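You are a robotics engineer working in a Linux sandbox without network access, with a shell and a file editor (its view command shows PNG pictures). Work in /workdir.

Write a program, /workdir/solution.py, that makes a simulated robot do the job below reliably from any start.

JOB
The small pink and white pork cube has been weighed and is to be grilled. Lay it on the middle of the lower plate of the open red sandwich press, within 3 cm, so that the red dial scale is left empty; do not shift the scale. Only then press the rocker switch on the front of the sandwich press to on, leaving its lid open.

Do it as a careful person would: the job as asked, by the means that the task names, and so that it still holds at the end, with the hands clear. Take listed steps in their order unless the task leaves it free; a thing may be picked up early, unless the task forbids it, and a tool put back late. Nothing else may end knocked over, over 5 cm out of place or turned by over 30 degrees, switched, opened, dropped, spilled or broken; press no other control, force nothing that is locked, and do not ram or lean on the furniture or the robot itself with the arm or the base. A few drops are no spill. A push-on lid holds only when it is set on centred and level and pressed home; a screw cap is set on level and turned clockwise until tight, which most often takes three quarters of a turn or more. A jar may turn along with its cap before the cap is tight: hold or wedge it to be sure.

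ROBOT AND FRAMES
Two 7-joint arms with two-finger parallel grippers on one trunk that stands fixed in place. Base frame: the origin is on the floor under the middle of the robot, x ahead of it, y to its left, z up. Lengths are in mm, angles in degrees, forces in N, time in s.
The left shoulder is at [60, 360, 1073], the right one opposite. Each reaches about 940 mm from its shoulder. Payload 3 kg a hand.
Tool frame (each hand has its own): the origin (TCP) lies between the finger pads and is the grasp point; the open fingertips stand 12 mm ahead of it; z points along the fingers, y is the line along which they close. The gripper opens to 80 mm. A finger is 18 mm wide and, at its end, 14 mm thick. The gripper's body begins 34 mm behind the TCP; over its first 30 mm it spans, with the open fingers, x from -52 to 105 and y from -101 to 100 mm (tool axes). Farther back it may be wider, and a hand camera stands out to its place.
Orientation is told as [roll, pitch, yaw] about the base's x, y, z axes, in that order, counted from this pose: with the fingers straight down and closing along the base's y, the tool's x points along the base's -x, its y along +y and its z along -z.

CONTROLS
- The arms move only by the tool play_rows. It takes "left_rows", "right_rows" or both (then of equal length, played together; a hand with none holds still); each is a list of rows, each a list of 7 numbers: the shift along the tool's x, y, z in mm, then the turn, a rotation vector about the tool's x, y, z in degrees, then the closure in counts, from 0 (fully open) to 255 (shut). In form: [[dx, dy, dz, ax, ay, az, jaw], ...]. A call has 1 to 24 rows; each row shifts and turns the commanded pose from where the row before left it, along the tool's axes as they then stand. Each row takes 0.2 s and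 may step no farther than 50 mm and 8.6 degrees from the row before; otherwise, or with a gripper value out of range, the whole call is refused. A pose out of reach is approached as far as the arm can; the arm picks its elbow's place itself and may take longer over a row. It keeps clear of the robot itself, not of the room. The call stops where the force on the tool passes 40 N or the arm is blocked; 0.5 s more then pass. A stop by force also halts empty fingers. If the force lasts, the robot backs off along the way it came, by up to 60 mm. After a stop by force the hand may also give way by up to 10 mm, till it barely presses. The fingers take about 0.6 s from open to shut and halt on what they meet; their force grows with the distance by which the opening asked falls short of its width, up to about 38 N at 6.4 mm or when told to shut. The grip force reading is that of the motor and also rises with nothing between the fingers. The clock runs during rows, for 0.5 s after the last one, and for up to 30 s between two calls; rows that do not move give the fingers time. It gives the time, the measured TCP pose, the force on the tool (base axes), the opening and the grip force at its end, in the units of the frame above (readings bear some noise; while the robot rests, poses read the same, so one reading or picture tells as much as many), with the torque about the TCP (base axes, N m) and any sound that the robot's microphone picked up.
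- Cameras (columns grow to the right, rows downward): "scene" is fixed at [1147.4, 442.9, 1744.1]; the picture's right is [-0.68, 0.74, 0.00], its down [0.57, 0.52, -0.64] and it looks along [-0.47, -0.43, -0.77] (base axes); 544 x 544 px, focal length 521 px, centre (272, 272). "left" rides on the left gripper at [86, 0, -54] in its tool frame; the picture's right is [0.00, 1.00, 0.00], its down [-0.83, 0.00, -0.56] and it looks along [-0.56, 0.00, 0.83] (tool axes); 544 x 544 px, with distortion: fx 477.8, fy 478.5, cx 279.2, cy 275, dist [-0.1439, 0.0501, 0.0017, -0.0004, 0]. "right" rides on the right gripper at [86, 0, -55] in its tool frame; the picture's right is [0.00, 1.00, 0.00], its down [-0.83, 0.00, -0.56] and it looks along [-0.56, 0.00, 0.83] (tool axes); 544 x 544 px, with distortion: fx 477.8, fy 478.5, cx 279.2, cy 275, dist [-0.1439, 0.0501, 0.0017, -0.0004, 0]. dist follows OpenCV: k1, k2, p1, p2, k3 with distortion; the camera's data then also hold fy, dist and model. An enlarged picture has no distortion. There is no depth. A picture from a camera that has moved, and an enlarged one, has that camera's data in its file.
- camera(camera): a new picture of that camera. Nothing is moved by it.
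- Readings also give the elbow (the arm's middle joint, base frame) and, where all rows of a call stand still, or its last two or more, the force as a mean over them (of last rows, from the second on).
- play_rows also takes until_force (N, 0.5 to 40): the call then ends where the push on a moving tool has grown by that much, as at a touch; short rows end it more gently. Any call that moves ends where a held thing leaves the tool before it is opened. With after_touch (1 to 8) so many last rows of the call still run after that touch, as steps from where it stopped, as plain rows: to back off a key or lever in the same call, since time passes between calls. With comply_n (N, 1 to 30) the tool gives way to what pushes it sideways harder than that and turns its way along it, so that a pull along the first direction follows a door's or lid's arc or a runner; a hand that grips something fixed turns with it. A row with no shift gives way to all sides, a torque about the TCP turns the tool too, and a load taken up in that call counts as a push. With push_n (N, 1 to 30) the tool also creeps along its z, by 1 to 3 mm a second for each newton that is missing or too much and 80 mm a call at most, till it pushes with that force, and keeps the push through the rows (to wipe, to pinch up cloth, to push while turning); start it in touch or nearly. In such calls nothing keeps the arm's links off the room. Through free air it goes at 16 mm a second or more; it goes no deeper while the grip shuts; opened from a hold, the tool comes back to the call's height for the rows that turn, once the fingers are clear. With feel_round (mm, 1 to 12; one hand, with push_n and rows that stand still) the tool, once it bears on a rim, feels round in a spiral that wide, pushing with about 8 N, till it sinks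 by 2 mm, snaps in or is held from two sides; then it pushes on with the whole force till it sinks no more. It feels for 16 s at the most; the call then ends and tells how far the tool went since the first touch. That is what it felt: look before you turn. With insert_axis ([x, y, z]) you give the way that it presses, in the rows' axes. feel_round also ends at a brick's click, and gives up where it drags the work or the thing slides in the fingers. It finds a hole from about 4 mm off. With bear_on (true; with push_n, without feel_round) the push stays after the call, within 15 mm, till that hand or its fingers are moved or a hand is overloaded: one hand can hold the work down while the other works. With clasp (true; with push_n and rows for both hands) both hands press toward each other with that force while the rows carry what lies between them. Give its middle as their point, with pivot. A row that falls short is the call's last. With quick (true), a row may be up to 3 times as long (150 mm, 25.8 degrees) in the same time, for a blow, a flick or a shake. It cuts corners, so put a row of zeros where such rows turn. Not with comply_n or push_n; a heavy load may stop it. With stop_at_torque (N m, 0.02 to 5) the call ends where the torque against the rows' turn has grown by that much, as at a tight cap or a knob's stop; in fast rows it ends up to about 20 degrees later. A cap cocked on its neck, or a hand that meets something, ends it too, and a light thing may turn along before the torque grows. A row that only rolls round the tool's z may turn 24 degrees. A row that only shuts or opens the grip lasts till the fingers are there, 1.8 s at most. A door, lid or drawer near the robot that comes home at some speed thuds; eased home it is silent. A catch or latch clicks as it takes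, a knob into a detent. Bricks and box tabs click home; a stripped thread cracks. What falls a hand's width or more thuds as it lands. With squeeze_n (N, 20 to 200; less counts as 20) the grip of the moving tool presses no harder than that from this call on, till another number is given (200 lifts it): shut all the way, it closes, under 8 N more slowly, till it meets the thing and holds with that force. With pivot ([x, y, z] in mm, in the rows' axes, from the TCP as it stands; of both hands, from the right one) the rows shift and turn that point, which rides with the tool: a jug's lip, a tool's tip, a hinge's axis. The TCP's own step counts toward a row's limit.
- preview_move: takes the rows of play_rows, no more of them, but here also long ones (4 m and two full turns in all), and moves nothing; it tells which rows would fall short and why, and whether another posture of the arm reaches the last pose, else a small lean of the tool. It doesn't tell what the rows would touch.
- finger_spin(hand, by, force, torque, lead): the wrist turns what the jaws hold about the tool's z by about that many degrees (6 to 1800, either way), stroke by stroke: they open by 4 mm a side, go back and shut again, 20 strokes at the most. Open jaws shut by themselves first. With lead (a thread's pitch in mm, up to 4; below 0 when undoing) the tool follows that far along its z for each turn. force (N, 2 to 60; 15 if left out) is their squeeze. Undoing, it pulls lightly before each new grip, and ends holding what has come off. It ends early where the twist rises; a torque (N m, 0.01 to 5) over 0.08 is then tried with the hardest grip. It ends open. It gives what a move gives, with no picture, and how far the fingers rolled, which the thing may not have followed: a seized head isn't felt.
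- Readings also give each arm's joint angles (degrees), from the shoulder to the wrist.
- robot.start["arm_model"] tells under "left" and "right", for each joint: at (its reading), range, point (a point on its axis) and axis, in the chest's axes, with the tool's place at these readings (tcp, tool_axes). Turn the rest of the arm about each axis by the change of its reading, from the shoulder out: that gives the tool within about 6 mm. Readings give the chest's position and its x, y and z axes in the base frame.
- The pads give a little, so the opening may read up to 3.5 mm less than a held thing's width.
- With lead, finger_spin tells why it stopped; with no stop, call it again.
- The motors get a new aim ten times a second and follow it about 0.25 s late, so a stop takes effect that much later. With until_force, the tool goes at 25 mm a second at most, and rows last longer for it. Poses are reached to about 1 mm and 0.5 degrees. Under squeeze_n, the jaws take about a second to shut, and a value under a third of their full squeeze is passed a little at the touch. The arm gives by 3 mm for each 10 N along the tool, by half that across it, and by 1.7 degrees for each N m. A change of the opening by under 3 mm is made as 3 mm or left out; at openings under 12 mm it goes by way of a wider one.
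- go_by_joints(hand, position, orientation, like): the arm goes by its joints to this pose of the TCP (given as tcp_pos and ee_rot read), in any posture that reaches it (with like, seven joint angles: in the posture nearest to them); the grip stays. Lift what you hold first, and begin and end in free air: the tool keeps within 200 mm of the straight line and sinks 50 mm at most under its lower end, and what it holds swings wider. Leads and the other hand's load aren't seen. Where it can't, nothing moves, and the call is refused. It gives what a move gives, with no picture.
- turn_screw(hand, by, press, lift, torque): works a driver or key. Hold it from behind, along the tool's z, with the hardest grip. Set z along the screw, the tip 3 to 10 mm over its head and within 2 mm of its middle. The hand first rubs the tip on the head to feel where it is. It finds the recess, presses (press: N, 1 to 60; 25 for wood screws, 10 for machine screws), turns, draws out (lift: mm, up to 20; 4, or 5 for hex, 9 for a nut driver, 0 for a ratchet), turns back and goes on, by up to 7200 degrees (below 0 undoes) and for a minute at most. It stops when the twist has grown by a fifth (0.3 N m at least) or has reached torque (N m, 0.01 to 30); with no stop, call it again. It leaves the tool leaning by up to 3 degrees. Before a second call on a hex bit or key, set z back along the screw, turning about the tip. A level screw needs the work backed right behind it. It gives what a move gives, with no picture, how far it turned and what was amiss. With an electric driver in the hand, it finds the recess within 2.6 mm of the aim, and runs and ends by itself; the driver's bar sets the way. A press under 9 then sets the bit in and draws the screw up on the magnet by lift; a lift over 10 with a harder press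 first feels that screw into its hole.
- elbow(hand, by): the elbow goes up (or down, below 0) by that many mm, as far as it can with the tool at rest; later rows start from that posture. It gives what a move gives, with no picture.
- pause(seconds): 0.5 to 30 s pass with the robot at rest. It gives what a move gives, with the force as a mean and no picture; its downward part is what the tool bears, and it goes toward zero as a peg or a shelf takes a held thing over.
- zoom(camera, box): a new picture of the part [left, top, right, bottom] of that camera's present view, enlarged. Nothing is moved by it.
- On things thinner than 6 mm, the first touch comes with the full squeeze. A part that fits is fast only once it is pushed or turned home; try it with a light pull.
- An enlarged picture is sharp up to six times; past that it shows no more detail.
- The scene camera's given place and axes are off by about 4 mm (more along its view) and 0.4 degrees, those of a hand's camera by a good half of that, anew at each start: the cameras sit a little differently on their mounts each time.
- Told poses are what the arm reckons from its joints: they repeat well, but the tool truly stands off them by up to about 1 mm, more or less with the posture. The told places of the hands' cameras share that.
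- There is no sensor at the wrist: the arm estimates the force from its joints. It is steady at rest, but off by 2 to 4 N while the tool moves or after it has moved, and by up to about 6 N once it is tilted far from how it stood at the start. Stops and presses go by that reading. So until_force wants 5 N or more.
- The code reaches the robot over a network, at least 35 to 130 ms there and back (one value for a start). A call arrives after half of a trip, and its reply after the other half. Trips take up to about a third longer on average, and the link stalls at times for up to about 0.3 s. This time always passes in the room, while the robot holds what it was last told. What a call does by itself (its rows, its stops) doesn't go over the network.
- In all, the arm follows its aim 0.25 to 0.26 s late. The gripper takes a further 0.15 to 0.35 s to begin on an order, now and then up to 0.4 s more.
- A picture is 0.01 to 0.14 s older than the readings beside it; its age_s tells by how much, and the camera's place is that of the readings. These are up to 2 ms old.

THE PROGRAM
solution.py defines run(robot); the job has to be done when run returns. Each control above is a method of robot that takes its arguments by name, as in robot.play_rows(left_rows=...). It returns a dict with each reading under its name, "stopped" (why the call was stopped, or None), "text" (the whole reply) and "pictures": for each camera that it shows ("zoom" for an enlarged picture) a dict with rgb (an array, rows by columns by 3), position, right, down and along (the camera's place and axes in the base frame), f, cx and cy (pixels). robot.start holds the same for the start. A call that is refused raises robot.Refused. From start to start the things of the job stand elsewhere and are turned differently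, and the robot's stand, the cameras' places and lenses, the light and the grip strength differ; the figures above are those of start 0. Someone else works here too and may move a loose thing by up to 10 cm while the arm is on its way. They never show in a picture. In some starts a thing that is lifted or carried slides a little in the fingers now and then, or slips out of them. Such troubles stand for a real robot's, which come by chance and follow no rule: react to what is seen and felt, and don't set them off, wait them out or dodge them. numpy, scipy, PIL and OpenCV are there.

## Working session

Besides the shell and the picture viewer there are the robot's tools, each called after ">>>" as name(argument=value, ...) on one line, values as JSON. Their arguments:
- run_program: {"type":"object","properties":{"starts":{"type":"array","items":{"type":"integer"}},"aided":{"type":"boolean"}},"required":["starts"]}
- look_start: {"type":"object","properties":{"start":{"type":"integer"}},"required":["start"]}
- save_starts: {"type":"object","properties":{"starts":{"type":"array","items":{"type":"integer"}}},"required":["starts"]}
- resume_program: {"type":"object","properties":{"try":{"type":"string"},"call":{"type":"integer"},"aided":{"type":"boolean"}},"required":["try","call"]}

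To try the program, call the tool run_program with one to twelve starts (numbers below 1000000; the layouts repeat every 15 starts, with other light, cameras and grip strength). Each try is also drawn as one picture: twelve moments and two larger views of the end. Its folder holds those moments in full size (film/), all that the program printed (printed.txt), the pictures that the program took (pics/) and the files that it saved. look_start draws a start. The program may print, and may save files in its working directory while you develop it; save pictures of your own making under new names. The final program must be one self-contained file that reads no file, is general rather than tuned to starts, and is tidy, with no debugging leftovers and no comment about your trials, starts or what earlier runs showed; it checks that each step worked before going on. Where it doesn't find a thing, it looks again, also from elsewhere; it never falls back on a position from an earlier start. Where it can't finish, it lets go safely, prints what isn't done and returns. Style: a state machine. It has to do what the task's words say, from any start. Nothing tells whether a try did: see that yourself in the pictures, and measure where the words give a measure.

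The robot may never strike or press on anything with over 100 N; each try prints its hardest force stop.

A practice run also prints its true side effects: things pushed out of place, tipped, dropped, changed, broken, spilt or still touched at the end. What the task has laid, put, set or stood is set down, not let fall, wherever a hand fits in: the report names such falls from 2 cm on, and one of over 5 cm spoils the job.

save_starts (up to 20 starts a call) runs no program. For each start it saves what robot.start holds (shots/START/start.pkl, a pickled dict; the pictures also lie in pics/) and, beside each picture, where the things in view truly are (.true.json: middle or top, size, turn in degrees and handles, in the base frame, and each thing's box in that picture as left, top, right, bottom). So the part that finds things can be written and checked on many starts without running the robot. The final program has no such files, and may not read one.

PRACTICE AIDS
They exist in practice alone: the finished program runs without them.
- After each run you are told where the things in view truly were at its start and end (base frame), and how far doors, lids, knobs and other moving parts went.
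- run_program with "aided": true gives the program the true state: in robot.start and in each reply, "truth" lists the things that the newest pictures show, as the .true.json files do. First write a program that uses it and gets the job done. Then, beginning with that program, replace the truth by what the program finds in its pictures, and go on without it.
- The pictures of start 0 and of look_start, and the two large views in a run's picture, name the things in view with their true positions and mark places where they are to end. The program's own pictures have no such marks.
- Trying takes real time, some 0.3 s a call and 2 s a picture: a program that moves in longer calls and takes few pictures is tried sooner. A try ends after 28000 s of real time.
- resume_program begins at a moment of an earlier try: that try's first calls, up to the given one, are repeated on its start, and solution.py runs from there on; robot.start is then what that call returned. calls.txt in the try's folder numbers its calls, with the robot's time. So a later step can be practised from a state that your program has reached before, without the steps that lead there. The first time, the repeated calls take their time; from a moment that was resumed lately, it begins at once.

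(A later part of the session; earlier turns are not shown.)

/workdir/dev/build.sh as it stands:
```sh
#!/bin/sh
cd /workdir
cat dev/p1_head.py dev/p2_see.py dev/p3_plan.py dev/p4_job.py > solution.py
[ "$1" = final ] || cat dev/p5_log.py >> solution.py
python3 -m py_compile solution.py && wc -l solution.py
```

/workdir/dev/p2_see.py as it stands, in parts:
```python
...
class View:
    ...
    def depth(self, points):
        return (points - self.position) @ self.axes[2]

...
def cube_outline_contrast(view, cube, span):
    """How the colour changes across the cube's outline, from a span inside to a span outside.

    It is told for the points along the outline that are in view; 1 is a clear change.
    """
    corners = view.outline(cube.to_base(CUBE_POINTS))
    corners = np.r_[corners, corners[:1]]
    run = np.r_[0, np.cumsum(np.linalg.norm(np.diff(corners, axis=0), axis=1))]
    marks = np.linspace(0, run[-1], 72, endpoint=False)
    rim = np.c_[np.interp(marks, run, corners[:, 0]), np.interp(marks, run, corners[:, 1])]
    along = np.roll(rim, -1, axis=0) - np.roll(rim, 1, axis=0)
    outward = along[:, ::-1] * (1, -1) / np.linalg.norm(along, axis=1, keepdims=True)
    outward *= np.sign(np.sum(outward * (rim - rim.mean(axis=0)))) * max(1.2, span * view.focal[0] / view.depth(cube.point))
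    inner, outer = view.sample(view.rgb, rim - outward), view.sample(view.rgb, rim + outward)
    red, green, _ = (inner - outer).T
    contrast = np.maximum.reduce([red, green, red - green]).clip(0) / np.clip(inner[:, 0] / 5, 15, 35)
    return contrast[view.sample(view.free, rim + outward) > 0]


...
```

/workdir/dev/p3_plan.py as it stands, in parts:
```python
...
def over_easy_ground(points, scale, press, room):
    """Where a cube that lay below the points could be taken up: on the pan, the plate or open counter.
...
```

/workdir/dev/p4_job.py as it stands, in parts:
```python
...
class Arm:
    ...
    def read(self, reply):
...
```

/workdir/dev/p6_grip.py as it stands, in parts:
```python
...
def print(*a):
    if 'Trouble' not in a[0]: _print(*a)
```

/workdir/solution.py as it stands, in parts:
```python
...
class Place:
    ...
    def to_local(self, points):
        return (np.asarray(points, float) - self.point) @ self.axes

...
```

```bash
cd /workdir; sed -n 700,1081p solution.py
```

```text
    for kind in GRIP_KINDS:
        picks = picks_of(cube, kind, postures, obstacles)
        for spot in spots:
            for transfer in islice(transfers(cube, picks, spot, postures, obstacles), 2):
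                if spot is goal or leads_on(transfer):
                    return transfer
        spots.sort(key=lambda spot: np.linalg.norm(spot - cube.point))      # a poor grip shouldn't go far
    return None


def over_easy_ground(points, scale, press, room):
    """Where a cube that lay below the points could be taken up: on the pan, the plate or open counter.

    No hand fits into the gap between the two appliances.
    """
    by_scale, by_press = np.abs(scale.to_local(points)[:, :2]), press.to_local(points)[:, :2]
    open_counter = (by_press[:, 0] < -140) & (room.to_local(points)[:, 0] > -225) & (by_scale > (120, 105)).any(axis=1)
    return open_counter | (by_scale < (95, 80)).all(axis=1) | (np.abs(by_press) < (95, 115)).all(axis=1)


def carrying_corners(posture, goal, scale, press, room, obstacles):
    """Corners for a way to the goal that keeps the cube low and over easy ground; none if straight is best."""
    start = posture.pose

    def cost(spot):
        return sum(np.linalg.norm((b - a)[:2]) * (9 - 8 * over_easy_ground(np.linspace(a, b, 80), scale, press, room).mean())
                   for a, b in ((start[:3], spot), (spot, goal[:3])))

    spots = press.to_base(list(product(range(-215, -150, 20), range(-260, 1, 20), [0])))
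    for spot in sorted(spots, key=cost)[:10]:
        if cost(spot) > cost(start[:3]) - 20:
            break
        high = np.r_[spot[:2], max(start[2], goal[2]), goal[3:]]
        for low in np.linspace(np.r_[spot[:2], goal[2:]], high, 4):
            if posture.model.trace(posture.joints, [start, high, low, goal], 30, obstacles, 14) is not None:
                return [high, low]
    return []


def push_pose(push, press, gap, up=0):
    """The pose in which the pushing fingertip stands a gap ahead of the rocker."""
    pose = make_pose((0, 0, 0), press.yaw + push.yaw, push.tilt)
    return shifted(pose, press.to_base(ROCKER_SPOT + (-gap, 0, up)) - tool_axes(pose) @ push.contact)


def plan_push(press, postures, obstacles):
    """The roomiest way to bring the tip of one open finger to the rocker, or None."""
    options = []
    for (hand, posture), side, tilt in product(postures.items(), (-1, 1), (20, 12, 28)):
        push = Push(hand, -4 * side, tilt, np.array([-9, side * (FULL_OPENING / 2 + 7), 12]))
        poses = [push_pose(push, press, *where) for where in (ROCKER_VIEW, (ROCKER_GAP, 0), (0, 0))]
        room = min(posture.model.hand_clearance(pose, None, obstacles) for pose in poses)
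        options.append((min(room, 30) - 0.3 * abs(tilt - 20), push, poses))
    for _, push, poses in sorted(options, key=lambda option: option[0], reverse=True):
        posture = postures[push.hand]
        if posture.model.can_visit(posture, (poses[:1], poses[1:]), FULL_OPENING, obstacles, 0):
            return push
    return None


# ---------------------------------------------------------------------------------- moving

class Trouble(Exception):
    """A step didn't go as it should."""


class Arm:
    """One arm with its hand and camera, as last read."""

    MAX_ROWS = 24

    def __init__(self, robot, hand):
        self.robot, self.hand = robot, hand
        self.model = ArmModel(hand, robot.start)
        self.pose = np.zeros(6)
        self.read(robot.start)
        self.opening = self.width

    def read(self, reply):
        roll, pitch, yaw = reply[f"{self.hand}_ee_rot"]
        yaw = self.pose[5] + wrap(yaw - self.pose[5])       # the wrist turns past 180 degrees
        self.pose = np.array([*reply[f"{self.hand}_tcp_pos"], roll, pitch, yaw], float)
        self.joints = np.array(reply[f"{self.hand}_joint angles"], float)
        self.width = reply[f"{self.hand}_grip_width"]
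        self.force = np.array(reply[f"{self.hand}_wrist_force"], float)
        self.stopped = reply["stopped"]
        self.clicked = "click" in reply["text"]

    @property
    def posture(self):
        return Posture(self.model, self.pose, self.joints)

    @property
    def holds_cube(self):
        return self.opening == 0 and 17 < self.width < 42

    def play(self, poses, **options):
        """Play one row from each pose to the next."""
        jaw = round(255 * (1 - min(self.opening / FULL_OPENING, 1)))
        rows = []
        for start, goal in zip(poses, poses[1:]):
            into_tool = tool_axes(start).T
            turn = Rotation.from_matrix(into_tool @ tool_axes(goal)).as_rotvec(degrees=True)
            rows.append([*(into_tool @ (goal - start)[:3]).tolist(), *turn.tolist(), jaw])
        self.read(self.robot.play_rows(**{f"{self.hand}_rows": rows}, **options))

    def set_opening(self, opening):
        self.opening = opening
        self.play([self.pose] * 3, squeeze_n=GENTLE_SQUEEZE)

    def slide(self, goal, mm, **options):
        """Go straight toward a pose, so many mm a row; False where the move was stopped."""
        while True:
            count = steps_between(self.pose, goal, mm, 6)
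            self.play(np.linspace(self.pose, goal, count + 1)[:self.MAX_ROWS + 1], **options)
            if self.stopped or count <= self.MAX_ROWS:
                return not self.stopped

    def move(self, goal, mm=30, within=4.0, **options):
        """Go straight to a pose, and see that the hand got there."""
        for _ in range(3):
            if steps_between(self.pose, goal, within, within / 2) == 1:
                return
            if not self.slide(goal, mm, **options):
                raise Trouble(f"the {self.hand} arm was stopped: {self.stopped}")
        if steps_between(self.pose, goal, 8, 4) > 1:
            raise Trouble(f"the {self.hand} arm fell short")

    def look(self):
        picture = self.robot.camera(camera=self.hand)["pictures"][self.hand]
        fingers = finger_points(self.width) @ tool_axes(self.pose).T + self.pose[:3]
        on_left = finger_points(self.width)[:, 1] > 0
        return View(picture, (fingers[on_left], fingers[~on_left]))


# ---------------------------------------------------------------------------------- the job

class Job:
    """The state machine.  Each state is a method that returns the next state, or None at the end."""

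    MAX_TROUBLES = 12
    MAX_SAME_TROUBLE = 4
    MAX_APPROACHES = 24
    MAX_TIPPED_LAYS = 5     # after these, a tipped cube is taken as it lies

    def __init__(self, robot):
        self.robot = robot
        self.arms = {hand: Arm(robot, hand) for hand in HANDS}
        self.arm = self.arms["left"]        # the one at work
        self.scale = self.press = self.room = self.cube = None
        self.transfer = self.push = None
        self.blanks = []
        self.laid_down = self.cube_placed = self.switched_on = False
        self.approaches = self.tipped_lays = 0

    def run(self):
        state, troubles = self.survey, Counter()
        while state is not None:
            try:
                state = state()
            except (Trouble, self.robot.Refused) as trouble:
                print(f"Trouble in '{state.__name__}': {trouble}.")
                troubles[str(trouble)] += 1
                hopeless = (sum(troubles.values()) >= self.MAX_TROUBLES
                            or troubles[str(trouble)] >= self.MAX_SAME_TROUBLE)
                state = self.give_up if hopeless else self.recover

    # The states.

    def survey(self):
        """Find everything with the hands drawn back, and decide what is left to do."""
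        self.park(HANDS)
        self.cube_placed = False
        self.locate()
        off_middle = np.linalg.norm(self.press.to_local(self.cube.point) - PLATE_MIDDLE)
        self.cube_placed = self.laid_down and off_middle < PLACED_WITHIN
        if not self.cube_placed:
            return self.approach_cube
        return self.finish if self.switched_on else self.approach_rocker

    def approach_cube(self):
        self.approaches += 1
        if self.approaches > self.MAX_APPROACHES:
            return self.give_up
        cube = self.cube if self.tipped_lays < self.MAX_TIPPED_LAYS else replace(self.cube, lean=0)
        self.transfer = plan_transfer(cube, self.scale, self.press, self.postures(), self.obstacles())
        if self.transfer is None:
            raise Trouble("no hand can take the cube from where it lies")
        self.work_with(self.transfer.hand, self.transfer.opening)
        self.travel(self.arm, backed(self.transfer.pick, STAND_OFF))
        return self.aim_at_cube

    def aim_at_cube(self):
        """Look from close by, as the cube may have been moved, and correct the grip or plan anew."""
        planned, seen = self.cube, self.cube_near(self.cube.point, 60)
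        if seen is None:
            self.blanks.append(planned)
            raise Trouble("the cube isn't where it was")
        shift, turn = seen.point - planned.point, wrap(seen.yaw - planned.yaw, 90)
        self.cube = seen
        self.transfer = self.transfer._replace(pick=self.transfer.pick + np.r_[shift, 0, 0, turn])
        if (np.linalg.norm(shift) > 25 or abs(turn) > 20 or seen.cap @ planned.cap < 0.7
                or not can_transfer(self.transfer, self.arm.posture, self.obstacles(), TIGHT_CLEARANCE - 3)):
            return self.approach_cube
        return self.grasp

    def grasp(self):
        arm, pick = self.arm, self.transfer.pick
        arm.move(backed(pick, STAND_OFF), mm=10)
        arm.move(backed(pick, STAND_OFF * 0.6), mm=10, within=1.5)
        arm.move(pick, mm=4, within=1.5, until_force=9)
        seen = self.cube_near(self.cube.point, 25)
        if seen is not None and seen.distance(self.cube) > 9:
            raise Trouble("the cube isn't between the fingers")
        self.laid_down = False
        arm.set_opening(0)
        if not arm.holds_cube:
            raise Trouble("the fingers missed the cube")
        arm.move(raised(pick), mm=8)
        return self.carry

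    def carry(self):
        arm, goal = self.arm, raised(self.transfer.place)
        corners = carrying_corners(arm.posture, goal, self.scale, self.press, self.room, self.obstacles())
        for corner in corners:
            arm.move(corner, mm=20)
        if corners:
            arm.move(goal, mm=20)
        self.travel(arm, goal, mm=20)
        if not arm.holds_cube:
            raise Trouble("the cube isn't in the fingers any more")
        return self.set_down

    def set_down(self):
        self.lay_down(self.transfer.place)
        seen = self.cube_near(self.transfer.spot, 30)
        tipped = seen is not None and seen.lean > 0
        self.laid_down = not tipped or self.tipped_lays >= self.MAX_TIPPED_LAYS
        self.tipped_lays += tipped
        return self.survey

    def put_back(self):
        self.travel(self.arm, shifted(self.transfer.pick, (0, 0, 18)), mm=8)
        self.lay_down(self.transfer.pick)
        return self.survey

    def approach_rocker(self):
        self.push = plan_push(self.press, self.postures(), self.obstacles())
        if self.push is None:
            raise Trouble("no hand can get at the rocker")
        self.work_with(self.push.hand, FULL_OPENING)
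        self.inspect_front()
        return self.press_rocker

    def press_rocker(self):
        """Push in small steps till it clicks or resists, and no farther, as the press slides easily."""
        arm, ready = self.arm, push_pose(self.push, self.press, ROCKER_GAP)
        self.travel(arm, ready, mm=5, until_force=15)
        arm.move(ready, mm=4, within=1.0)
        idle, firm_steps = arm.force, 0
        for gap in np.arange(ROCKER_GAP - 8, -ROCKER_STROKE, -2):
            arm.slide(push_pose(self.push, self.press, gap), mm=1.5, until_force=20)
            firm_steps += (idle - arm.force) @ self.press.axes[:, 0] > 6
            if arm.clicked or arm.stopped or firm_steps == 3:
                break
        arm.move(ready, mm=5)
        self.switched_on = lamp_is_lit(self.inspect_front(), self.press)
        if not self.switched_on:
            raise Trouble("the pilot lamp stays dark")
        return self.survey

    def recover(self):
        """Let the fingers settle.  A cube still in hand goes on, or back if it is hardly lifted."""
        self.arm.set_opening(self.arm.opening)
        if self.arm.holds_cube:
            hardly_lifted = np.linalg.norm((self.arm.pose - self.transfer.pick)[:3]) < 50
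            return self.put_back if hardly_lifted else self.carry
        if self.arm.opening == 0:
            self.arm.set_opening(self.transfer.opening)
        return self.survey

    def give_up(self):
        """Put the cube back if it is in hand, and draw the hands away."""
        if self.arm.holds_cube:
            with suppress(Trouble, self.robot.Refused):
                self.travel(self.arm, raised(self.transfer.pick), mm=20)
                self.lay_down(self.transfer.pick)
        with suppress(Trouble, self.robot.Refused):
            if self.arm.holds_cube:
                self.lay_down(np.r_[self.arm.pose[:2], COUNTER_Z + 20, self.arm.pose[3:]], feel_from=self.arm.pose)
            self.park(HANDS)
        return self.finish

    def finish(self):
        if self.cube_placed and self.switched_on:
            print("Done: the cube lies on the middle of the plate and the press is on.")
        if not self.cube_placed:
            print("Not done: the cube isn't seen on the middle of the plate.")
        if not self.switched_on:
            print("Not done: the press isn't switched on.")
        return None

    # Looking.

    def locate(self):
        """Find the scale, the press and the cube, from the other lookouts too if need be."""
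        views = [arm.look() for arm in self.arms.values()]
        spare = [(hand, LOOKOUTS[hand][i]) for i in (1, 2) for hand in HANDS]
        while not self.fit_all(views):
            if not spare:
                raise Trouble("the scale, the press or the cube can't be seen")
            hand, lookout = spare.pop(0)
            self.travel(self.arms[hand], make_pose(*lookout))
            views.append(self.arms[hand].look())
            self.park([hand])

    def fit_all(self, views):
        scale = fit_appliance(SCALE_SHAPE, views, counter_grid(45, range(0, 360, 45)))
        if scale is None:
            return False
        press = fit_appliance(PRESS_SHAPE, [view.without(SCALE_SHAPE, scale) for view in views],
                              counter_grid(30, (-30, -10, 10, 30)))
        if press is None:
            return False
        self.scale, self.press, self.room = scale, press, self.room or press
        self.cube = find_cube_in_room(views, scale, press, self.room, self.blanks)
        return self.cube is not None

    def cube_near(self, point, reach):
        spots = patch(Place(*point, 0), (-reach, -reach), (reach, reach), point[2])
        return find_cube([(self.arm.look(), spots)])

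    def inspect_front(self):
        """A view of the press's front from close by, by which its place is corrected."""
        self.travel(self.arm, push_pose(self.push, self.press, *ROCKER_VIEW))
        view = self.arm.look().without(SCALE_SHAPE, self.scale)
        press = fit_appliance(PRESS_SHAPE, [view], [self.press])
        if press is None or press.distance(self.press) > 20:
            raise Trouble("the press isn't where it was")
        self.press = press
        return view

    # Moving.

    def postures(self):
        return {hand: arm.posture for hand, arm in self.arms.items()}

    def obstacles(self):
        return Obstacles([(self.scale, SCALE_BOXES), (self.press, PRESS_BOXES), (self.room, ROOM_BOXES)])

    def travel(self, arm, goal, mm=30, **options):
        """Go to a pose, round whatever is in the way.  The lookouts lie above it all."""
        corners = [goal]
        if self.room is not None:
            way = arm.model.route(arm.joints, arm.pose, goal, arm.width, self.obstacles())
            if way is None:
                raise Trouble(f"the {arm.hand} arm has no clear way")
            corners = way[0]
        for corner in corners:
            arm.move(corner, mm, **options)

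    def park(self, hands):
        for hand in hands:
            self.travel(self.arms[hand], make_pose(*LOOKOUTS[hand][0]))

    def work_with(self, hand, opening):
        self.park(set(HANDS) - {hand})
        self.arm = self.arms[hand]
        self.arm.set_opening(opening)

    def lay_down(self, pose, feel_from=None):
        """Lower the cube till it touches, which is sooner if it has slid in the fingers, and let go."""
        arm = self.arm
        arm.move(shifted(pose, (0, 0, 18)) if feel_from is None else feel_from, mm=5, within=1.5)
        arm.slide(shifted(pose, (0, 0, -1)), mm=1, until_force=6)
        arm.set_opening(WIDE[1])
        arm.move(backed(arm.pose, STAND_OFF), mm=10)


def run(robot):
    Job(robot).run()
```

```bash
cd /workdir; awk 'length>115 {print FILENAME": "FNR": "length}' dev/p1_head.py dev/p2_see.py dev/p3_plan.py dev/p4_job.py
python3 - <<'E'
import ast,re
src=open('solution.py').read()
t=ast.parse(src)
names=set()
for n in ast.walk(t):
    if isinstance(n,(ast.FunctionDef,ast.ClassDef)): names.add(n.name)
    elif isinstance(n,ast.Import): names|={a.asname or a.name for a in n.names}
    elif isinstance(n,ast.ImportFrom): names|={a.asname or a.name for a in n.names}
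    elif isinstance(n,ast.Name) and isinstance(n.ctx,ast.Store): names.add(n.id)
    elif isinstance(n,ast.Attribute) and isinstance(n.ctx,ast.Store): names.add(n.attr)
for n in sorted(names):
    if len(re.findall(r'\b'+re.escape(n)+r'\b',src))<2: print('once:',n)
E
grep -n "open(\|pickle\|truth\|imwrite" solution.py
```

```text
dev/p2_see.py: 160: 124
dev/p3_plan.py: 290: 119
dev/p3_plan.py: 299: 125
```

```bash
cd /workdir; python3 - <<'E'
def sub(f,a,b):
    s=open(f).read(); assert s.count(a)==1,(f,a); open(f,'w').write(s.replace(a,b))
sub('dev/p2_see.py',
"""    outward *= np.sign(np.sum(outward * (rim - rim.mean(axis=0)))) * max(1.2, span * view.focal[0] / view.depth(cube.point))
""",
"""    outward *= np.sign(np.sum(outward * (rim - rim.mean(axis=0))))
    outward *= max(1.2, span * view.focal[0] / view.depth(cube.point))
""")
sub('dev/p3_plan.py',
"""    open_counter = (by_press[:, 0] < -140) & (room.to_local(points)[:, 0] > -225) & (by_scale > (120, 105)).any(axis=1)
""",
"""    before_press = (by_press[:, 0] < -140) & (room.to_local(points)[:, 0] > -225)
    open_counter = before_press & (by_scale > (120, 105)).any(axis=1)
""")
sub('dev/p3_plan.py',
"""    def cost(spot):
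        return sum(np.linalg.norm((b - a)[:2]) * (9 - 8 * over_easy_ground(np.linspace(a, b, 80), scale, press, room).mean())
                   for a, b in ((start[:3], spot), (spot, goal[:3])))
""",
"""    def leg_cost(a, b):
        easy_share = over_easy_ground(np.linspace(a, b, 80), scale, press, room).mean()
        return np.linalg.norm((b - a)[:2]) * (9 - 8 * easy_share)

    def cost(spot):
        return leg_cost(start[:3], spot) + leg_cost(spot, goal[:3])
""")
E
sh dev/build.sh final; awk 'length>115' solution.py; md5sum solution.py; tail -5 solution.py
```

```text
1086 solution.py
7b2c31b901bb00a996d15c2591e537e7  solution.py
        arm.move(backed(arm.pose, STAND_OFF), mm=10)


def run(robot):
    Job(robot).run()
```

>>> run_program(starts=[137,138,139,140,141,142,143,144,145,146,147,148])

```text
start 137: the program ran to its end; ended at 85 s after 42 calls; force stops 0; side effects: none; picture: runs/017_start137/film.png
truly, at the start (base frame, mm): pork cube middle [701.0, -183.0, 1093.0], turned -170.0 degrees; second sandwich press plate top [839.0, 190.0, 938.0], turned -90.0 degrees; sandwich press switch middle [719.0, 80.0, 908.0], turned to -7.0 degrees (shut -7.0, open 7.0); dial scale middle [698.0, -184.0, 962.0], turned -80.0 degrees; scale pan middle [701.0, -183.0, 1080.0], slid to 0.2 (shut -3.0, open 24.0); right cake case door middle [788.0, 570.0, 1060.0], slid to 0.0 (shut 0.0, open 240.0); steamed cake middle [905.0, 500.0, 1070.0], turned -90.0 degrees
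truly, at the end (base frame, mm): pork cube middle [840.0, 188.0, 950.0], turned -173.0 degrees; second sandwich press plate top [839.0, 190.0, 938.0], turned -90.0 degrees; sandwich press switch middle [719.0, 80.0, 907.0], turned to 7.0 degrees (shut -7.0, open 7.0); dial scale middle [698.0, -184.0, 962.0], turned -80.0 degrees; scale pan middle [701.0, -183.0, 1081.0], slid to 0.0 (shut -3.0, open 24.0)
truly, parts that move: sandwich press switch turns from -7 (shut) to 7 (open) degrees: -7 at the start, -7 to 7 on the way, 7 at the end; scale pan slides from -3 (shut) to 24 (open) mm: 0.2 at the start, 0 to 0.2 on the way, 0 at the end; right cake case door slides from 0 (shut) to 240 (open) mm: 0 at the start, 0 to 0 on the way, 0 at the end; radio volume knob turns from 0 (shut) to 270 (open) degrees: 0 at the start, 0 to 0 on the way, 0 at the end; radio tuning knob turns from 0 (shut) to 270 (open) degrees: 0 at the start, 0 to 0 on the way, 0 at the end; battery drawer slides from 0 (shut) to 370 (open) mm: 0 at the start, 0 to 0 on the way, 0 at the end; sandwich press plate turns from 0 (shut) to 100 (open) degrees: 100 at the start, 100 to 100 on the way, 100 at the end; game drawer slides from 0 (shut) to 370 (open) mm: 0 at the start, 0 to 0 on the way, 0 at the end
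Done: the cube lies on the middle of the plate and the press is on.

start 138: the program ran to its end; ended at 148 s after 70 calls; force stops 0; side effects: none; picture: runs/017_start138/film.png
truly, at the start (base frame, mm): pork cube middle [746.0, -190.0, 1093.0], turned -178.0 degrees; second sandwich press plate top [889.0, 140.0, 938.0], turned -90.0 degrees; sandwich press switch middle [769.0, 30.0, 908.0], turned to -7.0 degrees (shut -7.0, open 7.0); dial scale middle [743.0, -190.0, 962.0], turned -88.0 degrees; scale pan middle [746.0, -190.0, 1080.0], slid to 0.2 (shut -3.0, open 24.0)
truly, at the end (base frame, mm): pork cube middle [887.0, 135.0, 950.0], turned 146.0 degrees; second sandwich press plate top [889.0, 139.0, 938.0], turned -90.0 degrees; sandwich press switch middle [769.0, 29.0, 907.0], turned to 7.0 degrees (shut -7.0, open 7.0); dial scale middle [743.0, -190.0, 962.0], turned -88.0 degrees; scale pan middle [746.0, -190.0, 1081.0], slid to 0.0 (shut -3.0, open 24.0)
truly, parts that move: sandwich press switch turns from -7 (shut) to 7 (open) degrees: -7 at the start, -7 to 7 on the way, 7 at the end; scale pan slides from -3 (shut) to 24 (open) mm: 0.2 at the start, 0 to 0.2 on the way, 0 at the end; radio volume knob turns from 0 (shut) to 270 (open) degrees: 0 at the start, 0 to 0 on the way, 0 at the end; radio tuning knob turns from 0 (shut) to 270 (open) degrees: 0 at the start, 0 to 0 on the way, 0 at the end; battery drawer slides from 0 (shut) to 370 (open) mm: 0 at the start, 0 to 0 on the way, 0 at the end; game drawer slides from 0 (shut) to 370 (open) mm: 0 at the start, 0 to 0 on the way, 0 at the end; sandwich press plate turns from 0 (shut) to 100 (open) degrees: 100 at the start, 100 to 100 on the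 way, 100 at the end; right cake case door slides from 0 (shut) to 240 (open) mm: 0 at the start, 0 to 0 on the way, 0 at the end
Done: the cube lies on the middle of the plate and the press is on.

start 139: the program ran to its end; ended at 82 s after 40 calls; force stops 0; side effects: none; picture: runs/017_start139/film.png
truly, at the start (base frame, mm): pork cube middle [826.0, -110.0, 1093.0], turned -106.0 degrees; second sandwich press plate top [889.0, 190.0, 938.0], turned -90.0 degrees; sandwich press switch middle [769.0, 80.0, 908.0], turned to -7.0 degrees (shut -7.0, open 7.0); dial scale middle [825.0, -112.0, 962.0], turned -16.0 degrees; scale pan middle [826.0, -110.0, 1080.0], slid to 0.2 (shut -3.0, open 24.0); right cake case door middle [838.0, 570.0, 1060.0], slid to 0.0 (shut 0.0, open 240.0)
truly, at the end (base frame, mm): pork cube middle [897.0, 192.0, 950.0], turned -102.0 degrees; second sandwich press plate top [889.0, 190.0, 938.0], turned -90.0 degrees; sandwich press switch middle [769.0, 80.0, 907.0], turned to 7.0 degrees (shut -7.0, open 7.0); dial scale middle [825.0, -112.0, 962.0], turned -16.0 degrees
truly, parts that move: sandwich press switch turns from -7 (shut) to 7 (open) degrees: -7 at the start, -7 to 7 on the way, 7 at the end; scale pan slides from -3 (shut) to 24 (open) mm: 0.2 at the start, -0 to 0.2 on the way, -0 at the end; right cake case door slides from 0 (shut) to 240 (open) mm: 0 at the start, 0 to 0 on the way, 0 at the end; sandwich press plate turns from 0 (shut) to 100 (open) degrees: 100 at the start, 100 to 100 on the way, 100 at the end; radio volume knob turns from 0 (shut) to 270 (open) degrees: 0 at the start, 0 to 0 on the way, 0 at the end; radio tuning knob turns from 0 (shut)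 to 270 (open) degrees: 0 at the start, 0 to 0 on the way, 0 at the end; battery drawer slides from 0 (shut) to 370 (open) mm: 0 at the start, 0 to 0 on the way, 0 at the end; game drawer slides from 0 (shut) to 370 (open) mm: 0 at the start, 0 to 0 on the way, 0 at the end
Done: the cube lies on the middle of the plate and the press is on.

start 140: the program ran to its end; ended at 93 s after 46 calls; force stops 0; side effects: none; picture: runs/017_start140/film.png
truly, at the start (base frame, mm): pork cube middle [657.0, -267.0, 1093.0], turned -44.0 degrees; second sandwich press plate top [839.0, 90.0, 938.0], turned -90.0 degrees; sandwich press switch middle [719.0, -20.0, 908.0], turned to -7.0 degrees (shut -7.0, open 7.0); dial scale middle [659.0, -269.0, 962.0], turned 46.0 degrees; scale pan middle [657.0, -267.0, 1080.0], slid to 0.2 (shut -3.0, open 24.0); calculator middle [660.0, -470.0, 890.0], turned -80.0 degrees
truly, at the end (base frame, mm): pork cube middle [838.0, 94.0, 950.0], turned -19.0 degrees; second sandwich press plate top [839.0, 90.0, 938.0], turned -90.0 degrees; sandwich press switch middle [719.0, -20.0, 907.0], turned to 7.0 degrees (shut -7.0, open 7.0); dial scale middle [659.0, -269.0, 962.0], turned 46.0 degrees; scale pan middle [657.0, -267.0, 1081.0], slid to 0.0 (shut -3.0, open 24.0)
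truly, parts that move: sandwich press switch turns from -7 (shut) to 7 (open) degrees: -7 at the start, -7 to 7 on the way, 7 at the end; scale pan slides from -3 (shut) to 24 (open) mm: 0.2 at the start, 0 to 0.2 on the way, 0 at the end; radio volume knob turns from 0 (shut) to 270 (open) degrees: 0 at the start, 0 to 0 on the way, 0 at the end; radio tuning knob turns from 0 (shut) to 270 (open) degrees: 0 at the start, 0 to 0 on the way, 0 at the end; battery drawer slides from 0 (shut) to 370 (open) mm: 0 at the start, 0 to 0 on the way, 0 at the end; game drawer slides from 0 (shut) to 370 (open) mm: 0 at the start, 0 to 0 on the way, 0 at the end; sandwich press plate turns from 0 (shut) to 100 (open) degrees: 100 at the start, 100 to 100 on the way, 100 at the end; receipt drawer slides from 0 (shut) to 370 (open) mm: 0 at the start, 0 to 0 on the way, 0 at the end
Done: the cube lies on the middle of the plate and the press is on.

start 141: the program ran to its end; ended at 165 s after 77 calls; force stops 0; side effects: none; picture: runs/017_start141/film.png
truly, at the start (base frame, mm): pork cube middle [777.0, -84.0, 1093.0], turned 64.0 degrees; second sandwich press plate top [839.0, 190.0, 938.0], turned -90.0 degrees; sandwich press switch middle [719.0, 80.0, 908.0], turned to -7.0 degrees (shut -7.0, open 7.0); dial scale middle [778.0, -82.0, 962.0], turned 154.0 degrees; scale pan middle [777.0, -84.0, 1080.0], slid to 0.2 (shut -3.0, open 24.0); calculator middle [660.0, -370.0, 890.0], turned -80.0 degrees
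truly, at the end (base frame, mm): pork cube middle [840.0, 190.0, 950.0], turned 78.0 degrees; second sandwich press plate top [840.0, 189.0, 938.0], turned -90.0 degrees; sandwich press switch middle [720.0, 79.0, 907.0], turned to 7.0 degrees (shut -7.0, open 7.0); dial scale middle [778.0, -82.0, 962.0], turned 154.0 degrees
truly, parts that move: sandwich press switch turns from -7 (shut) to 7 (open) degrees: -7 at the start, -7 to 7 on the way, 7 at the end; scale pan slides from -3 (shut) to 24 (open) mm: 0.2 at the start, 0 to 0.7 on the way, 0 at the end; sandwich press plate turns from 0 (shut) to 100 (open) degrees: 100 at the start, 100 to 100 on the way, 100 at the end; radio volume knob turns from 0 (shut) to 270 (open) degrees: 0 at the start, 0 to 0 on the way, 0 at the end; radio tuning knob turns from 0 (shut) to 270 (open) degrees: 0 at the start, 0 to 0 on the way, 0 at the end; game drawer slides from 0 (shut) to 370 (open) mm: 0 at the start, 0 to 0 on the way, 0 at the end; battery drawer slides from 0 (shut) to 370 (open) mm: 0 at the start, 0 to 0 on the way, 0 at the end; right cake case door slides from 0 (shut) to 240 (open) mm: 0 at the start, 0 to 0 on the way, 0 at the end
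Trouble in 'grasp': the fingers missed the cube.
Done: the cube lies on the middle of the plate and the press is on.

start 142: the program ran to its end; ended at 158 s after 76 calls; force stops 0; side effects: none; picture: runs/017_start142/film.png
truly, at the start (base frame, mm): pork cube middle [824.0, -159.0, 1093.0], turned -96.0 degrees; second sandwich press plate top [839.0, 140.0, 938.0], turned -90.0 degrees; sandwich press switch middle [719.0, 30.0, 908.0], turned to -7.0 degrees (shut -7.0, open 7.0); dial scale middle [824.0, -161.0, 962.0], turned -6.0 degrees; scale pan middle [824.0, -159.0, 1080.0], slid to 0.2 (shut -3.0, open 24.0); right cake case door middle [788.0, 520.0, 1060.0], slid to 0.0 (shut 0.0, open 240.0); steamed cake middle [905.0, 450.0, 1070.0], turned -90.0 degrees; sandwich press middle [856.0, 140.0, 914.0], turned -90.0 degrees
truly, at the end (base frame, mm): pork cube middle [836.0, 142.0, 950.0], turned -85.0 degrees; second sandwich press plate top [839.0, 140.0, 938.0], turned -90.0 degrees; sandwich press switch middle [719.0, 30.0, 907.0], turned to 7.0 degrees (shut -7.0, open 7.0); dial scale middle [824.0, -161.0, 962.0], turned -6.0 degrees
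truly, parts that move: sandwich press switch turns from -7 (shut) to 7 (open) degrees: -7 at the start, -7 to 7 on the way, 7 at the end; scale pan slides from -3 (shut) to 24 (open) mm: 0.2 at the start, 0 to 1.1 on the way, 0 at the end; right cake case door slides from 0 (shut) to 240 (open) mm: 0 at the start, 0 to 0 on the way, 0 at the end; radio volume knob turns from 0 (shut) to 270 (open) degrees: 0 at the start, 0 to 0 on the way, 0 at the end; radio tuning knob turns from 0 (shut) to 270 (open) degrees: 0 at the start, 0 to 0 on the way, 0 at the end; sandwich press plate turns from 0 (shut) to 100 (open) degrees: 100 at the start, 100 to 100 on the way, 100 at the end; battery drawer slides from 0 (shut) to 370 (open) mm: 0 at the start, 0 to 0 on the way, 0 at the end; game drawer slides from 0 (shut) to 370 (open) mm: 0 at the start, 0 to 0 on the way, 0 at the end
Trouble in 'grasp': the fingers missed the cube.
Done: the cube lies on the middle of the plate and the press is on.

start 143: the program ran to its end; ended at 150 s after 69 calls; force stops 0; side effects: none; picture: runs/017_start143/film.png
truly, at the start (base frame, mm): pork cube middle [844.0, -187.0, 1093.0], turned -137.0 degrees; second sandwich press plate top [889.0, 140.0, 938.0], turned -90.0 degrees; sandwich press switch middle [769.0, 30.0, 908.0], turned to -7.0 degrees (shut -7.0, open 7.0); dial scale middle [842.0, -189.0, 962.0], turned -47.0 degrees; scale pan middle [844.0, -187.0, 1080.0], slid to 0.2 (shut -3.0, open 24.0); calculator middle [710.0, -420.0, 890.0], turned -80.0 degrees
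truly, at the end (base frame, mm): pork cube middle [888.0, 139.0, 950.0], turned 165.0 degrees; second sandwich press plate top [889.0, 140.0, 938.0], turned -90.0 degrees; sandwich press switch middle [769.0, 30.0, 907.0], turned to 7.0 degrees (shut -7.0, open 7.0); dial scale middle [842.0, -189.0, 962.0], turned -47.0 degrees
truly, parts that move: sandwich press switch turns from -7 (shut) to 7 (open) degrees: -7 at the start, -7 to 7 on the way, 7 at the end; scale pan slides from -3 (shut) to 24 (open) mm: 0.2 at the start, 0 to 0.2 on the way, 0 at the end; radio volume knob turns from 0 (shut) to 270 (open) degrees: 0 at the start, 0 to 0 on the way, 0 at the end; radio tuning knob turns from 0 (shut) to 270 (open) degrees: 0 at the start, 0 to 0 on the way, 0 at the end; sandwich press plate turns from 0 (shut) to 100 (open) degrees: 100 at the start, 100 to 100 on the way, 100 at the end; battery drawer slides from 0 (shut) to 370 (open) mm: 0 at the start, 0 to 0 on the way, 0 at the end; game drawer slides from 0 (shut) to 370 (open) mm: 0 at the start, 0 to 0 on the way, 0 at the end; right cake case door slides from 0 (shut) to 240 (open) mm: 0 at the start, 0 to 0 on the way, 0 at the end
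Trouble in 'carry': the left arm was stopped: stopped in row 5 (left hand): the held thing left the tool; the commanded pose is now the measured one.
Done: the cube lies on the middle of the plate and the press is on.

start 144: the program ran to its end; ended at 83 s after 43 calls; force stops 0; side effects: none; picture: runs/017_start144/film.png
truly, at the start (base frame, mm): pork cube middle [638.0, -159.0, 1093.0], turned -90.0 degrees; second sandwich press plate top [839.0, 190.0, 938.0], turned -90.0 degrees; sandwich press switch middle [719.0, 80.0, 908.0], turned to -7.0 degrees (shut -7.0, open 7.0); dial scale middle [638.0, -162.0, 962.0], turned 0.0 degrees; scale pan middle [638.0, -159.0, 1080.0], slid to 0.2 (shut -3.0, open 24.0); calculator middle [660.0, -370.0, 890.0], turned -80.0 degrees; right cake case door middle [788.0, 570.0, 1060.0], slid to 0.0 (shut 0.0, open 240.0); steamed cake middle [905.0, 500.0, 1070.0], turned -90.0 degrees
truly, at the end (base frame, mm): pork cube middle [838.0, 185.0, 950.0], turned -103.0 degrees; second sandwich press plate top [839.0, 190.0, 938.0], turned -90.0 degrees; sandwich press switch middle [719.0, 80.0, 907.0], turned to 7.0 degrees (shut -7.0, open 7.0); dial scale middle [638.0, -162.0, 962.0], turned 0.0 degrees; scale pan middle [638.0, -159.0, 1081.0], slid to 0.0 (shut -3.0, open 24.0)
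truly, parts that move: sandwich press switch turns from -7 (shut) to 7 (open) degrees: -7 at the start, -7 to 7 on the way, 7 at the end; scale pan slides from -3 (shut) to 24 (open) mm: 0.2 at the start, 0 to 0.3 on the way, 0 at the end; right cake case door slides from 0 (shut) to 240 (open) mm: 0 at the start, 0 to 0 on the way, 0 at the end; radio volume knob turns from 0 (shut) to 270 (open) degrees: 0 at the start, 0 to 0 on the way, 0 at the end; radio tuning knob turns from 0 (shut) to 270 (open) degrees: 0 at the start, 0 to 0 on the way, 0 at the end; battery drawer slides from 0 (shut) to 370 (open) mm: 0 at the start, 0 to 0 on the way, 0 at the end; sandwich press plate turns from 0 (shut) to 100 (open) degrees: 100 at the start, 100 to 100 on the way, 100 at the end; game drawer slides from 0 (shut) to 370 (open) mm: 0 at the start, 0 to 0 on the way, 0 at the end
Done: the cube lies on the middle of the plate and the press is on.

start 145: the program ran to its end; ended at 85 s after 44 calls; force stops 0; side effects: none; picture: runs/017_start145/film.png
truly, at the start (base frame, mm): pork cube middle [738.0, -133.0, 1093.0], turned -109.0 degrees; second sandwich press plate top [839.0, 140.0, 938.0], turned -90.0 degrees; sandwich press switch middle [719.0, 30.0, 908.0], turned to -7.0 degrees (shut -7.0, open 7.0); dial scale middle [737.0, -136.0, 962.0], turned -19.0 degrees; scale pan middle [738.0, -133.0, 1080.0], slid to 0.2 (shut -3.0, open 24.0)
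truly, at the end (base frame, mm): pork cube middle [842.0, 138.0, 950.0], turned -86.0 degrees; second sandwich press plate top [839.0, 140.0, 938.0], turned -90.0 degrees; sandwich press switch middle [719.0, 30.0, 907.0], turned to 7.0 degrees (shut -7.0, open 7.0); dial scale middle [737.0, -136.0, 962.0], turned -19.0 degrees; scale pan middle [738.0, -133.0, 1081.0], slid to 0.0 (shut -3.0, open 24.0)
truly, parts that move: sandwich press switch turns from -7 (shut) to 7 (open) degrees: -7 at the start, -7 to 7 on the way, 7 at the end; scale pan slides from -3 (shut) to 24 (open) mm: 0.2 at the start, 0 to 0.4 on the way, 0 at the end; sandwich press plate turns from 0 (shut) to 100 (open) degrees: 100 at the start, 100 to 100 on the way, 100 at the end; radio volume knob turns from 0 (shut) to 270 (open) degrees: 0 at the start, 0 to 0 on the way, 0 at the end; radio tuning knob turns from 0 (shut) to 270 (open) degrees: 0 at the start, 0 to 0 on the way, 0 at the end; game drawer slides from 0 (shut) to 370 (open) mm: 0 at the start, 0 to 0 on the way, 0 at the end; battery drawer slides from 0 (shut) to 370 (open) mm: 0 at the start, 0 to 0 on the way, 0 at the end; receipt drawer slides from 0 (shut) to 370 (open) mm: 0 at the start, 0 to 0 on the way, 0 at the end
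Done: the cube lies on the middle of the plate and the press is on.

start 146: the program ran to its end; ended at 81 s after 40 calls; force stops 0; side effects: none; picture: runs/017_start146/film.png
truly, at the start (base frame, mm): pork cube middle [639.0, -207.0, 1093.0], turned -163.0 degrees; second sandwich press plate top [839.0, 140.0, 938.0], turned -90.0 degrees; sandwich press switch middle [719.0, 30.0, 908.0], turned to -7.0 degrees (shut -7.0, open 7.0); dial scale middle [637.0, -208.0, 962.0], turned -73.0 degrees; scale pan middle [639.0, -207.0, 1080.0], slid to 0.2 (shut -3.0, open 24.0)
truly, at the end (base frame, mm): pork cube middle [839.0, 142.0, 950.0], turned -146.0 degrees; second sandwich press plate top [839.0, 140.0, 938.0], turned -90.0 degrees; sandwich press switch middle [719.0, 30.0, 907.0], turned to 7.0 degrees (shut -7.0, open 7.0); dial scale middle [637.0, -208.0, 962.0], turned -73.0 degrees; scale pan middle [639.0, -207.0, 1081.0], slid to 0.0 (shut -3.0, open 24.0)
truly, parts that move: sandwich press switch turns from -7 (shut) to 7 (open) degrees: -7 at the start, -7 to 7 on the way, 7 at the end; scale pan slides from -3 (shut) to 24 (open) mm: 0.2 at the start, 0 to 0.2 on the way, 0 at the end; radio volume knob turns from 0 (shut) to 270 (open) degrees: 0 at the start, 0 to 0 on the way, 0 at the end; radio tuning knob turns from 0 (shut) to 270 (open) degrees: 0 at the start, 0 to 0 on the way, 0 at the end; battery drawer slides from 0 (shut) to 370 (open) mm: 0 at the start, 0 to 0 on the way, 0 at the end; sandwich press plate turns from 0 (shut) to 100 (open) degrees: 100 at the start, 100 to 100 on the way, 100 at the end; game drawer slides from 0 (shut) to 370 (open) mm: 0 at the start, 0 to 0 on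 the way, 0 at the end; right cake case door slides from 0 (shut) to 240 (open) mm: 0 at the start, 0 to 0 on the way, 0 at the end
Done: the cube lies on the middle of the plate and the press is on.

start 147: the program ran to its end; ended at 135 s after 64 calls; force stops 0; side effects: none; picture: runs/017_start147/film.png
truly, at the start (base frame, mm): pork cube middle [756.0, -144.0, 1093.0], turned 71.0 degrees; second sandwich press plate top [839.0, 140.0, 938.0], turned -90.0 degrees; sandwich press switch middle [719.0, 30.0, 908.0], turned to -7.0 degrees (shut -7.0, open 7.0); dial scale middle [757.0, -142.0, 962.0], turned 161.0 degrees; scale pan middle [756.0, -144.0, 1080.0], slid to 0.2 (shut -3.0, open 24.0)
truly, at the end (base frame, mm): pork cube middle [839.0, 143.0, 950.0], turned -16.0 degrees; second sandwich press plate top [839.0, 140.0, 938.0], turned -90.0 degrees; sandwich press switch middle [719.0, 30.0, 907.0], turned to 7.0 degrees (shut -7.0, open 7.0); dial scale middle [757.0, -142.0, 962.0], turned 161.0 degrees; scale pan middle [756.0, -144.0, 1081.0], slid to 0.0 (shut -3.0, open 24.0)
truly, parts that move: sandwich press switch turns from -7 (shut) to 7 (open) degrees: -7 at the start, -7 to 7 on the way, 7 at the end; scale pan slides from -3 (shut) to 24 (open) mm: 0.2 at the start, 0 to 0.2 on the way, 0 at the end; sandwich press plate turns from 0 (shut) to 100 (open) degrees: 100 at the start, 100 to 100 on the way, 100 at the end; radio volume knob turns from 0 (shut) to 270 (open) degrees: 0 at the start, 0 to 0 on the way, 0 at the end; radio tuning knob turns from 0 (shut) to 270 (open) degrees: 0 at the start, 0 to 0 on the way, 0 at the end; right cake case door slides from 0 (shut) to 240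 (open) mm: 0 at the start, 0 to 0 on the way, 0 at the end; game drawer slides from 0 (shut) to 370 (open) mm: 0 at the start, 0 to 0 on the way, 0 at the end; receipt drawer slides from 0 (shut) to 370 (open) mm: 0 at the start, 0 to 0 on the way, 0 at the end
Done: the cube lies on the middle of the plate and the press is on.

start 148: the program ran to its end; ended at 79 s after 41 calls; force stops 0; side effects: none; picture: runs/017_start148/film.png
truly, at the start (base frame, mm): pork cube middle [724.0, -96.0, 1093.0], turned 110.0 degrees; second sandwich press plate top [889.0, 190.0, 938.0], turned -90.0 degrees; sandwich press switch middle [769.0, 80.0, 908.0], turned to -7.0 degrees (shut -7.0, open 7.0); dial scale middle [723.0, -94.0, 962.0], turned -160.0 degrees; scale pan middle [724.0, -96.0, 1080.0], slid to 0.2 (shut -3.0, open 24.0); right cake case door middle [838.0, 570.0, 1060.0], slid to 0.0 (shut 0.0, open 240.0)
truly, at the end (base frame, mm): pork cube middle [891.0, 190.0, 950.0], turned 148.0 degrees; second sandwich press plate top [889.0, 190.0, 938.0], turned -90.0 degrees; sandwich press switch middle [769.0, 80.0, 907.0], turned to 7.0 degrees (shut -7.0, open 7.0); dial scale middle [723.0, -94.0, 962.0], turned -160.0 degrees; scale pan middle [724.0, -96.0, 1081.0], slid to 0.0 (shut -3.0, open 24.0)
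truly, parts that move: sandwich press switch turns from -7 (shut) to 7 (open) degrees: -7 at the start, -7 to 7 on the way, 7 at the end; scale pan slides from -3 (shut) to 24 (open) mm: 0.2 at the start, 0 to 0.2 on the way, 0 at the end; right cake case door slides from 0 (shut) to 240 (open) mm: 0 at the start, 0 to 0 on the way, 0 at the end; radio volume knob turns from 0 (shut) to 270 (open) degrees: 0 at the start, 0 to 0 on the way, 0 at the end; sandwich press plate turns from 0 (shut) to 100 (open) degrees: 100 at the start, 100 to 100 on the way, 100 at the end; radio tuning knob turns from 0 (shut) to 270 (open) degrees: 0 at the start, 0 to 0 on the way, 0 at the end; game drawer slides from 0 (shut) to 370 (open) mm: 0 at the start, 0 to 0 on the way, 0 at the end; battery drawer slides from 0 (shut) to 370 (open) mm: 0 at the start, 0 to 0 on the way, 0 at the end
Done: the cube lies on the middle of the plate and the press is on.
```

```bash
cd /workdir; ls runs/017_start141 runs/017_start141/pics runs/017_start142/pics; cut -c1-260 runs/017_start141/calls.txt | head -40; echo; cut -c1-260 runs/017_start142/calls.txt | head -40
```

```text
runs/017_start141:
calls.txt
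film
film.png
pics
printed.txt
solution.py

runs/017_start141/pics:
000_left.json
000_left.png
000_right.json
000_right.png
000_scene.json
000_scene.png
003_left.json
003_left.png
004_right.json
004_right.png
010_left.json
010_left.png
015_left.json
015_left.png
023_left.json
023_left.png
024_right.json
024_right.png
028_right.json
028_right.png
033_right.json
033_right.png
043_right.json
043_right.png
046_left.json
046_left.png
047_right.json
047_right.png
053_left.json
053_left.png
057_left.json
057_left.png
069_left.json
069_left.png
073_left.json
073_left.png
074_right.json
074_right.png
078_left.json
078_left.png
093_left.json
093_left.png
095_left.json
095_left.png
096_right.json
096_right.png

runs/017_start142/pics:
000_left.json
000_left.png
000_right.json
000_right.png
000_scene.json
000_scene.png
004_left.json
004_left.png
005_right.json
005_right.png
009_right.json
009_right.png
014_right.json
014_right.png
021_left.json
021_left.png
022_right.json
022_right.png
026_right.json
026_right.png
031_right.json
031_right.png
042_right.json
042_right.png
045_left.json
045_left.png
046_right.json
046_right.png
052_left.json
052_left.png
057_left.json
057_left.png
068_left.json
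068_left.png
072_left.json
072_left.png
073_right.json
073_right.png
077_left.json
077_left.png
093_left.json
093_left.png
096_left.json
096_left.png
097_right.json
097_right.png
1 2.0 s play_rows
2 4.3 s play_rows
3 4.4 s camera
4 4.5 s camera
5 16.2 s play_rows
6 21.8 s play_rows
7 23.6 s play_rows
8 23.6 s camera
9 25.0 s play_rows
10 26.1 s play_rows
11 28.9 s play_rows
12 29.0 s camera
13 31.8 s play_rows
14 32.8 s play_rows
15 34.3 s play_rows
16 39.7 s play_rows
17 41.5 s play_rows
18 41.6 s camera
19 41.7 s camera
20 56.0 s play_rows
21 59.8 s play_rows
22 59.9 s camera
23 61.6 s play_rows
24 62.7 s play_rows
25 65.5 s play_rows
26 65.6 s camera
27 68.7 s play_rows
28 70.4 s play_rows
29 71.4 s play_rows
30 73.2 s play_rows
31 77.6 s play_rows
32 78.9 s play_rows
33 80.9 s play_rows
34 81.0 s camera
35 85.1 s play_rows
36 85.2 s camera
37 85.3 s camera
38 93.2 s play_rows
39 98.6 s play_rows
40 100.5 s play_rows

1 2.8 s play_rows
2 5.2 s play_rows
3 5.3 s camera
4 5.4 s camera
5 17.1 s play_rows
6 21.1 s play_rows
7 21.2 s camera
8 23.1 s play_rows
9 24.3 s play_rows
10 27.1 s play_rows
11 27.2 s camera
12 30.3 s play_rows
13 31.3 s play_rows
14 32.8 s play_rows
15 36.8 s play_rows
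16 37.0 s camera
17 37.1 s camera
18 47.8 s play_rows
19 51.0 s play_rows
20 51.2 s camera
21 52.3 s play_rows
22 53.5 s play_rows
23 56.3 s play_rows
24 56.5 s camera
25 58.8 s play_rows
26 60.6 s play_rows
27 62.2 s play_rows
28 63.9 s play_rows
29 68.3 s play_rows
30 69.7 s play_rows
31 71.7 s play_rows
32 71.8 s camera
33 75.7 s play_rows
34 75.8 s camera
35 76.0 s camera
36 85.5 s play_rows
37 91.0 s play_rows
38 92.4 s play_rows
39 92.5 s camera
40 94.3 s play_rows
```

View /workdir/runs/017_start142/film.png

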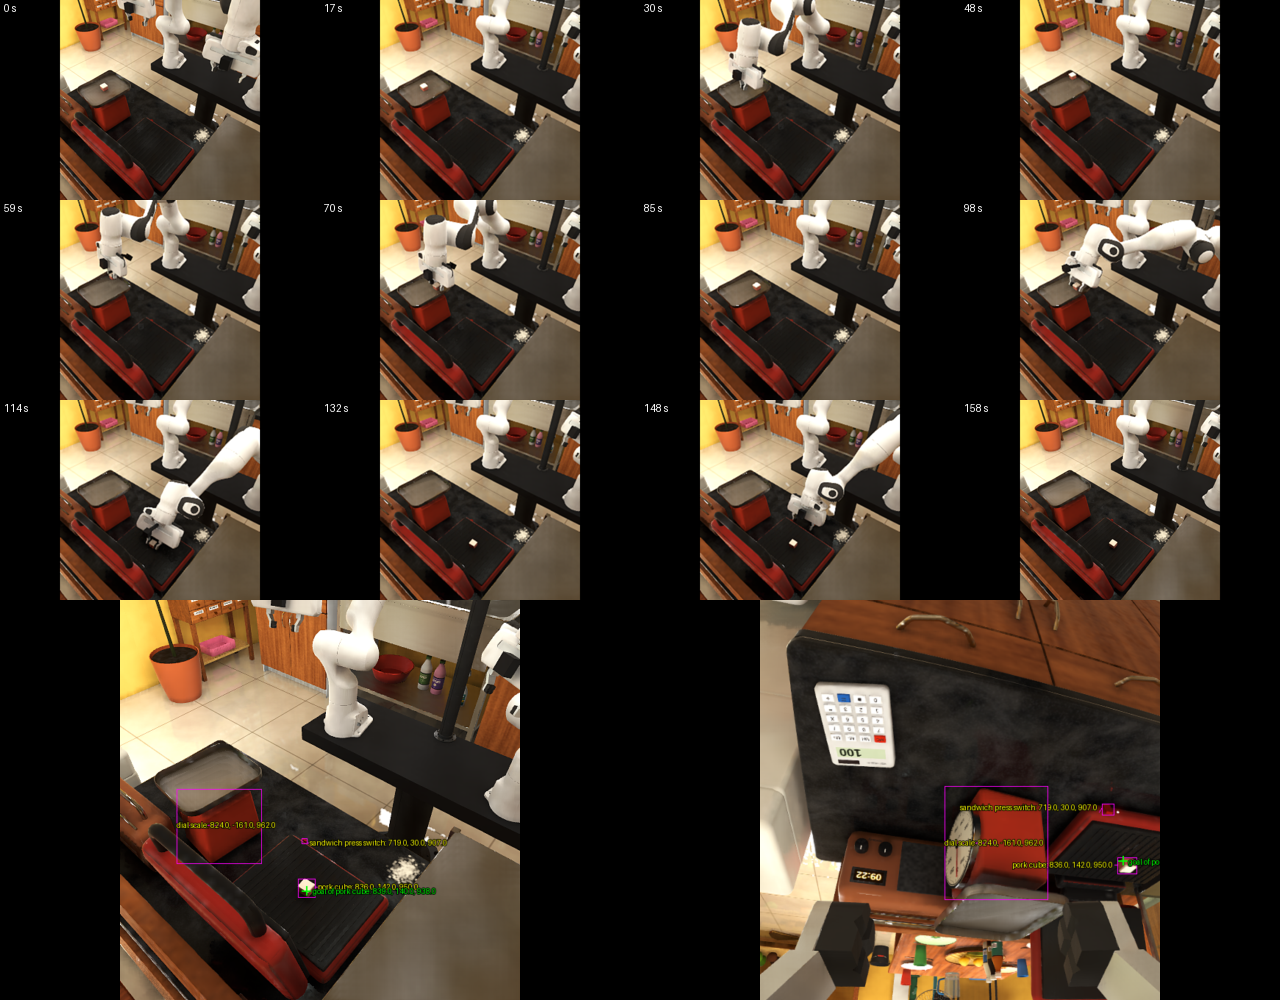

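```bash
cd /workdir; python3 - <<'E'
from PIL import Image
fs=['runs/017_start142/pics/009_right.png','runs/017_start142/pics/014_right.png','runs/017_start142/pics/026_right.png','runs/017_start141/pics/010_left.png','runs/017_start141/pics/015_left.png','runs/017_start141/pics/028_right.png']
im=Image.new('RGB',(1350,900))
for i,f in enumerate(fs): im.paste(Image.open(f).resize((450,450)),(450*(i%3),450*(i//3)))
im.save('dev/v.jpg',quality=85)
E
```

```text
(no output)
```

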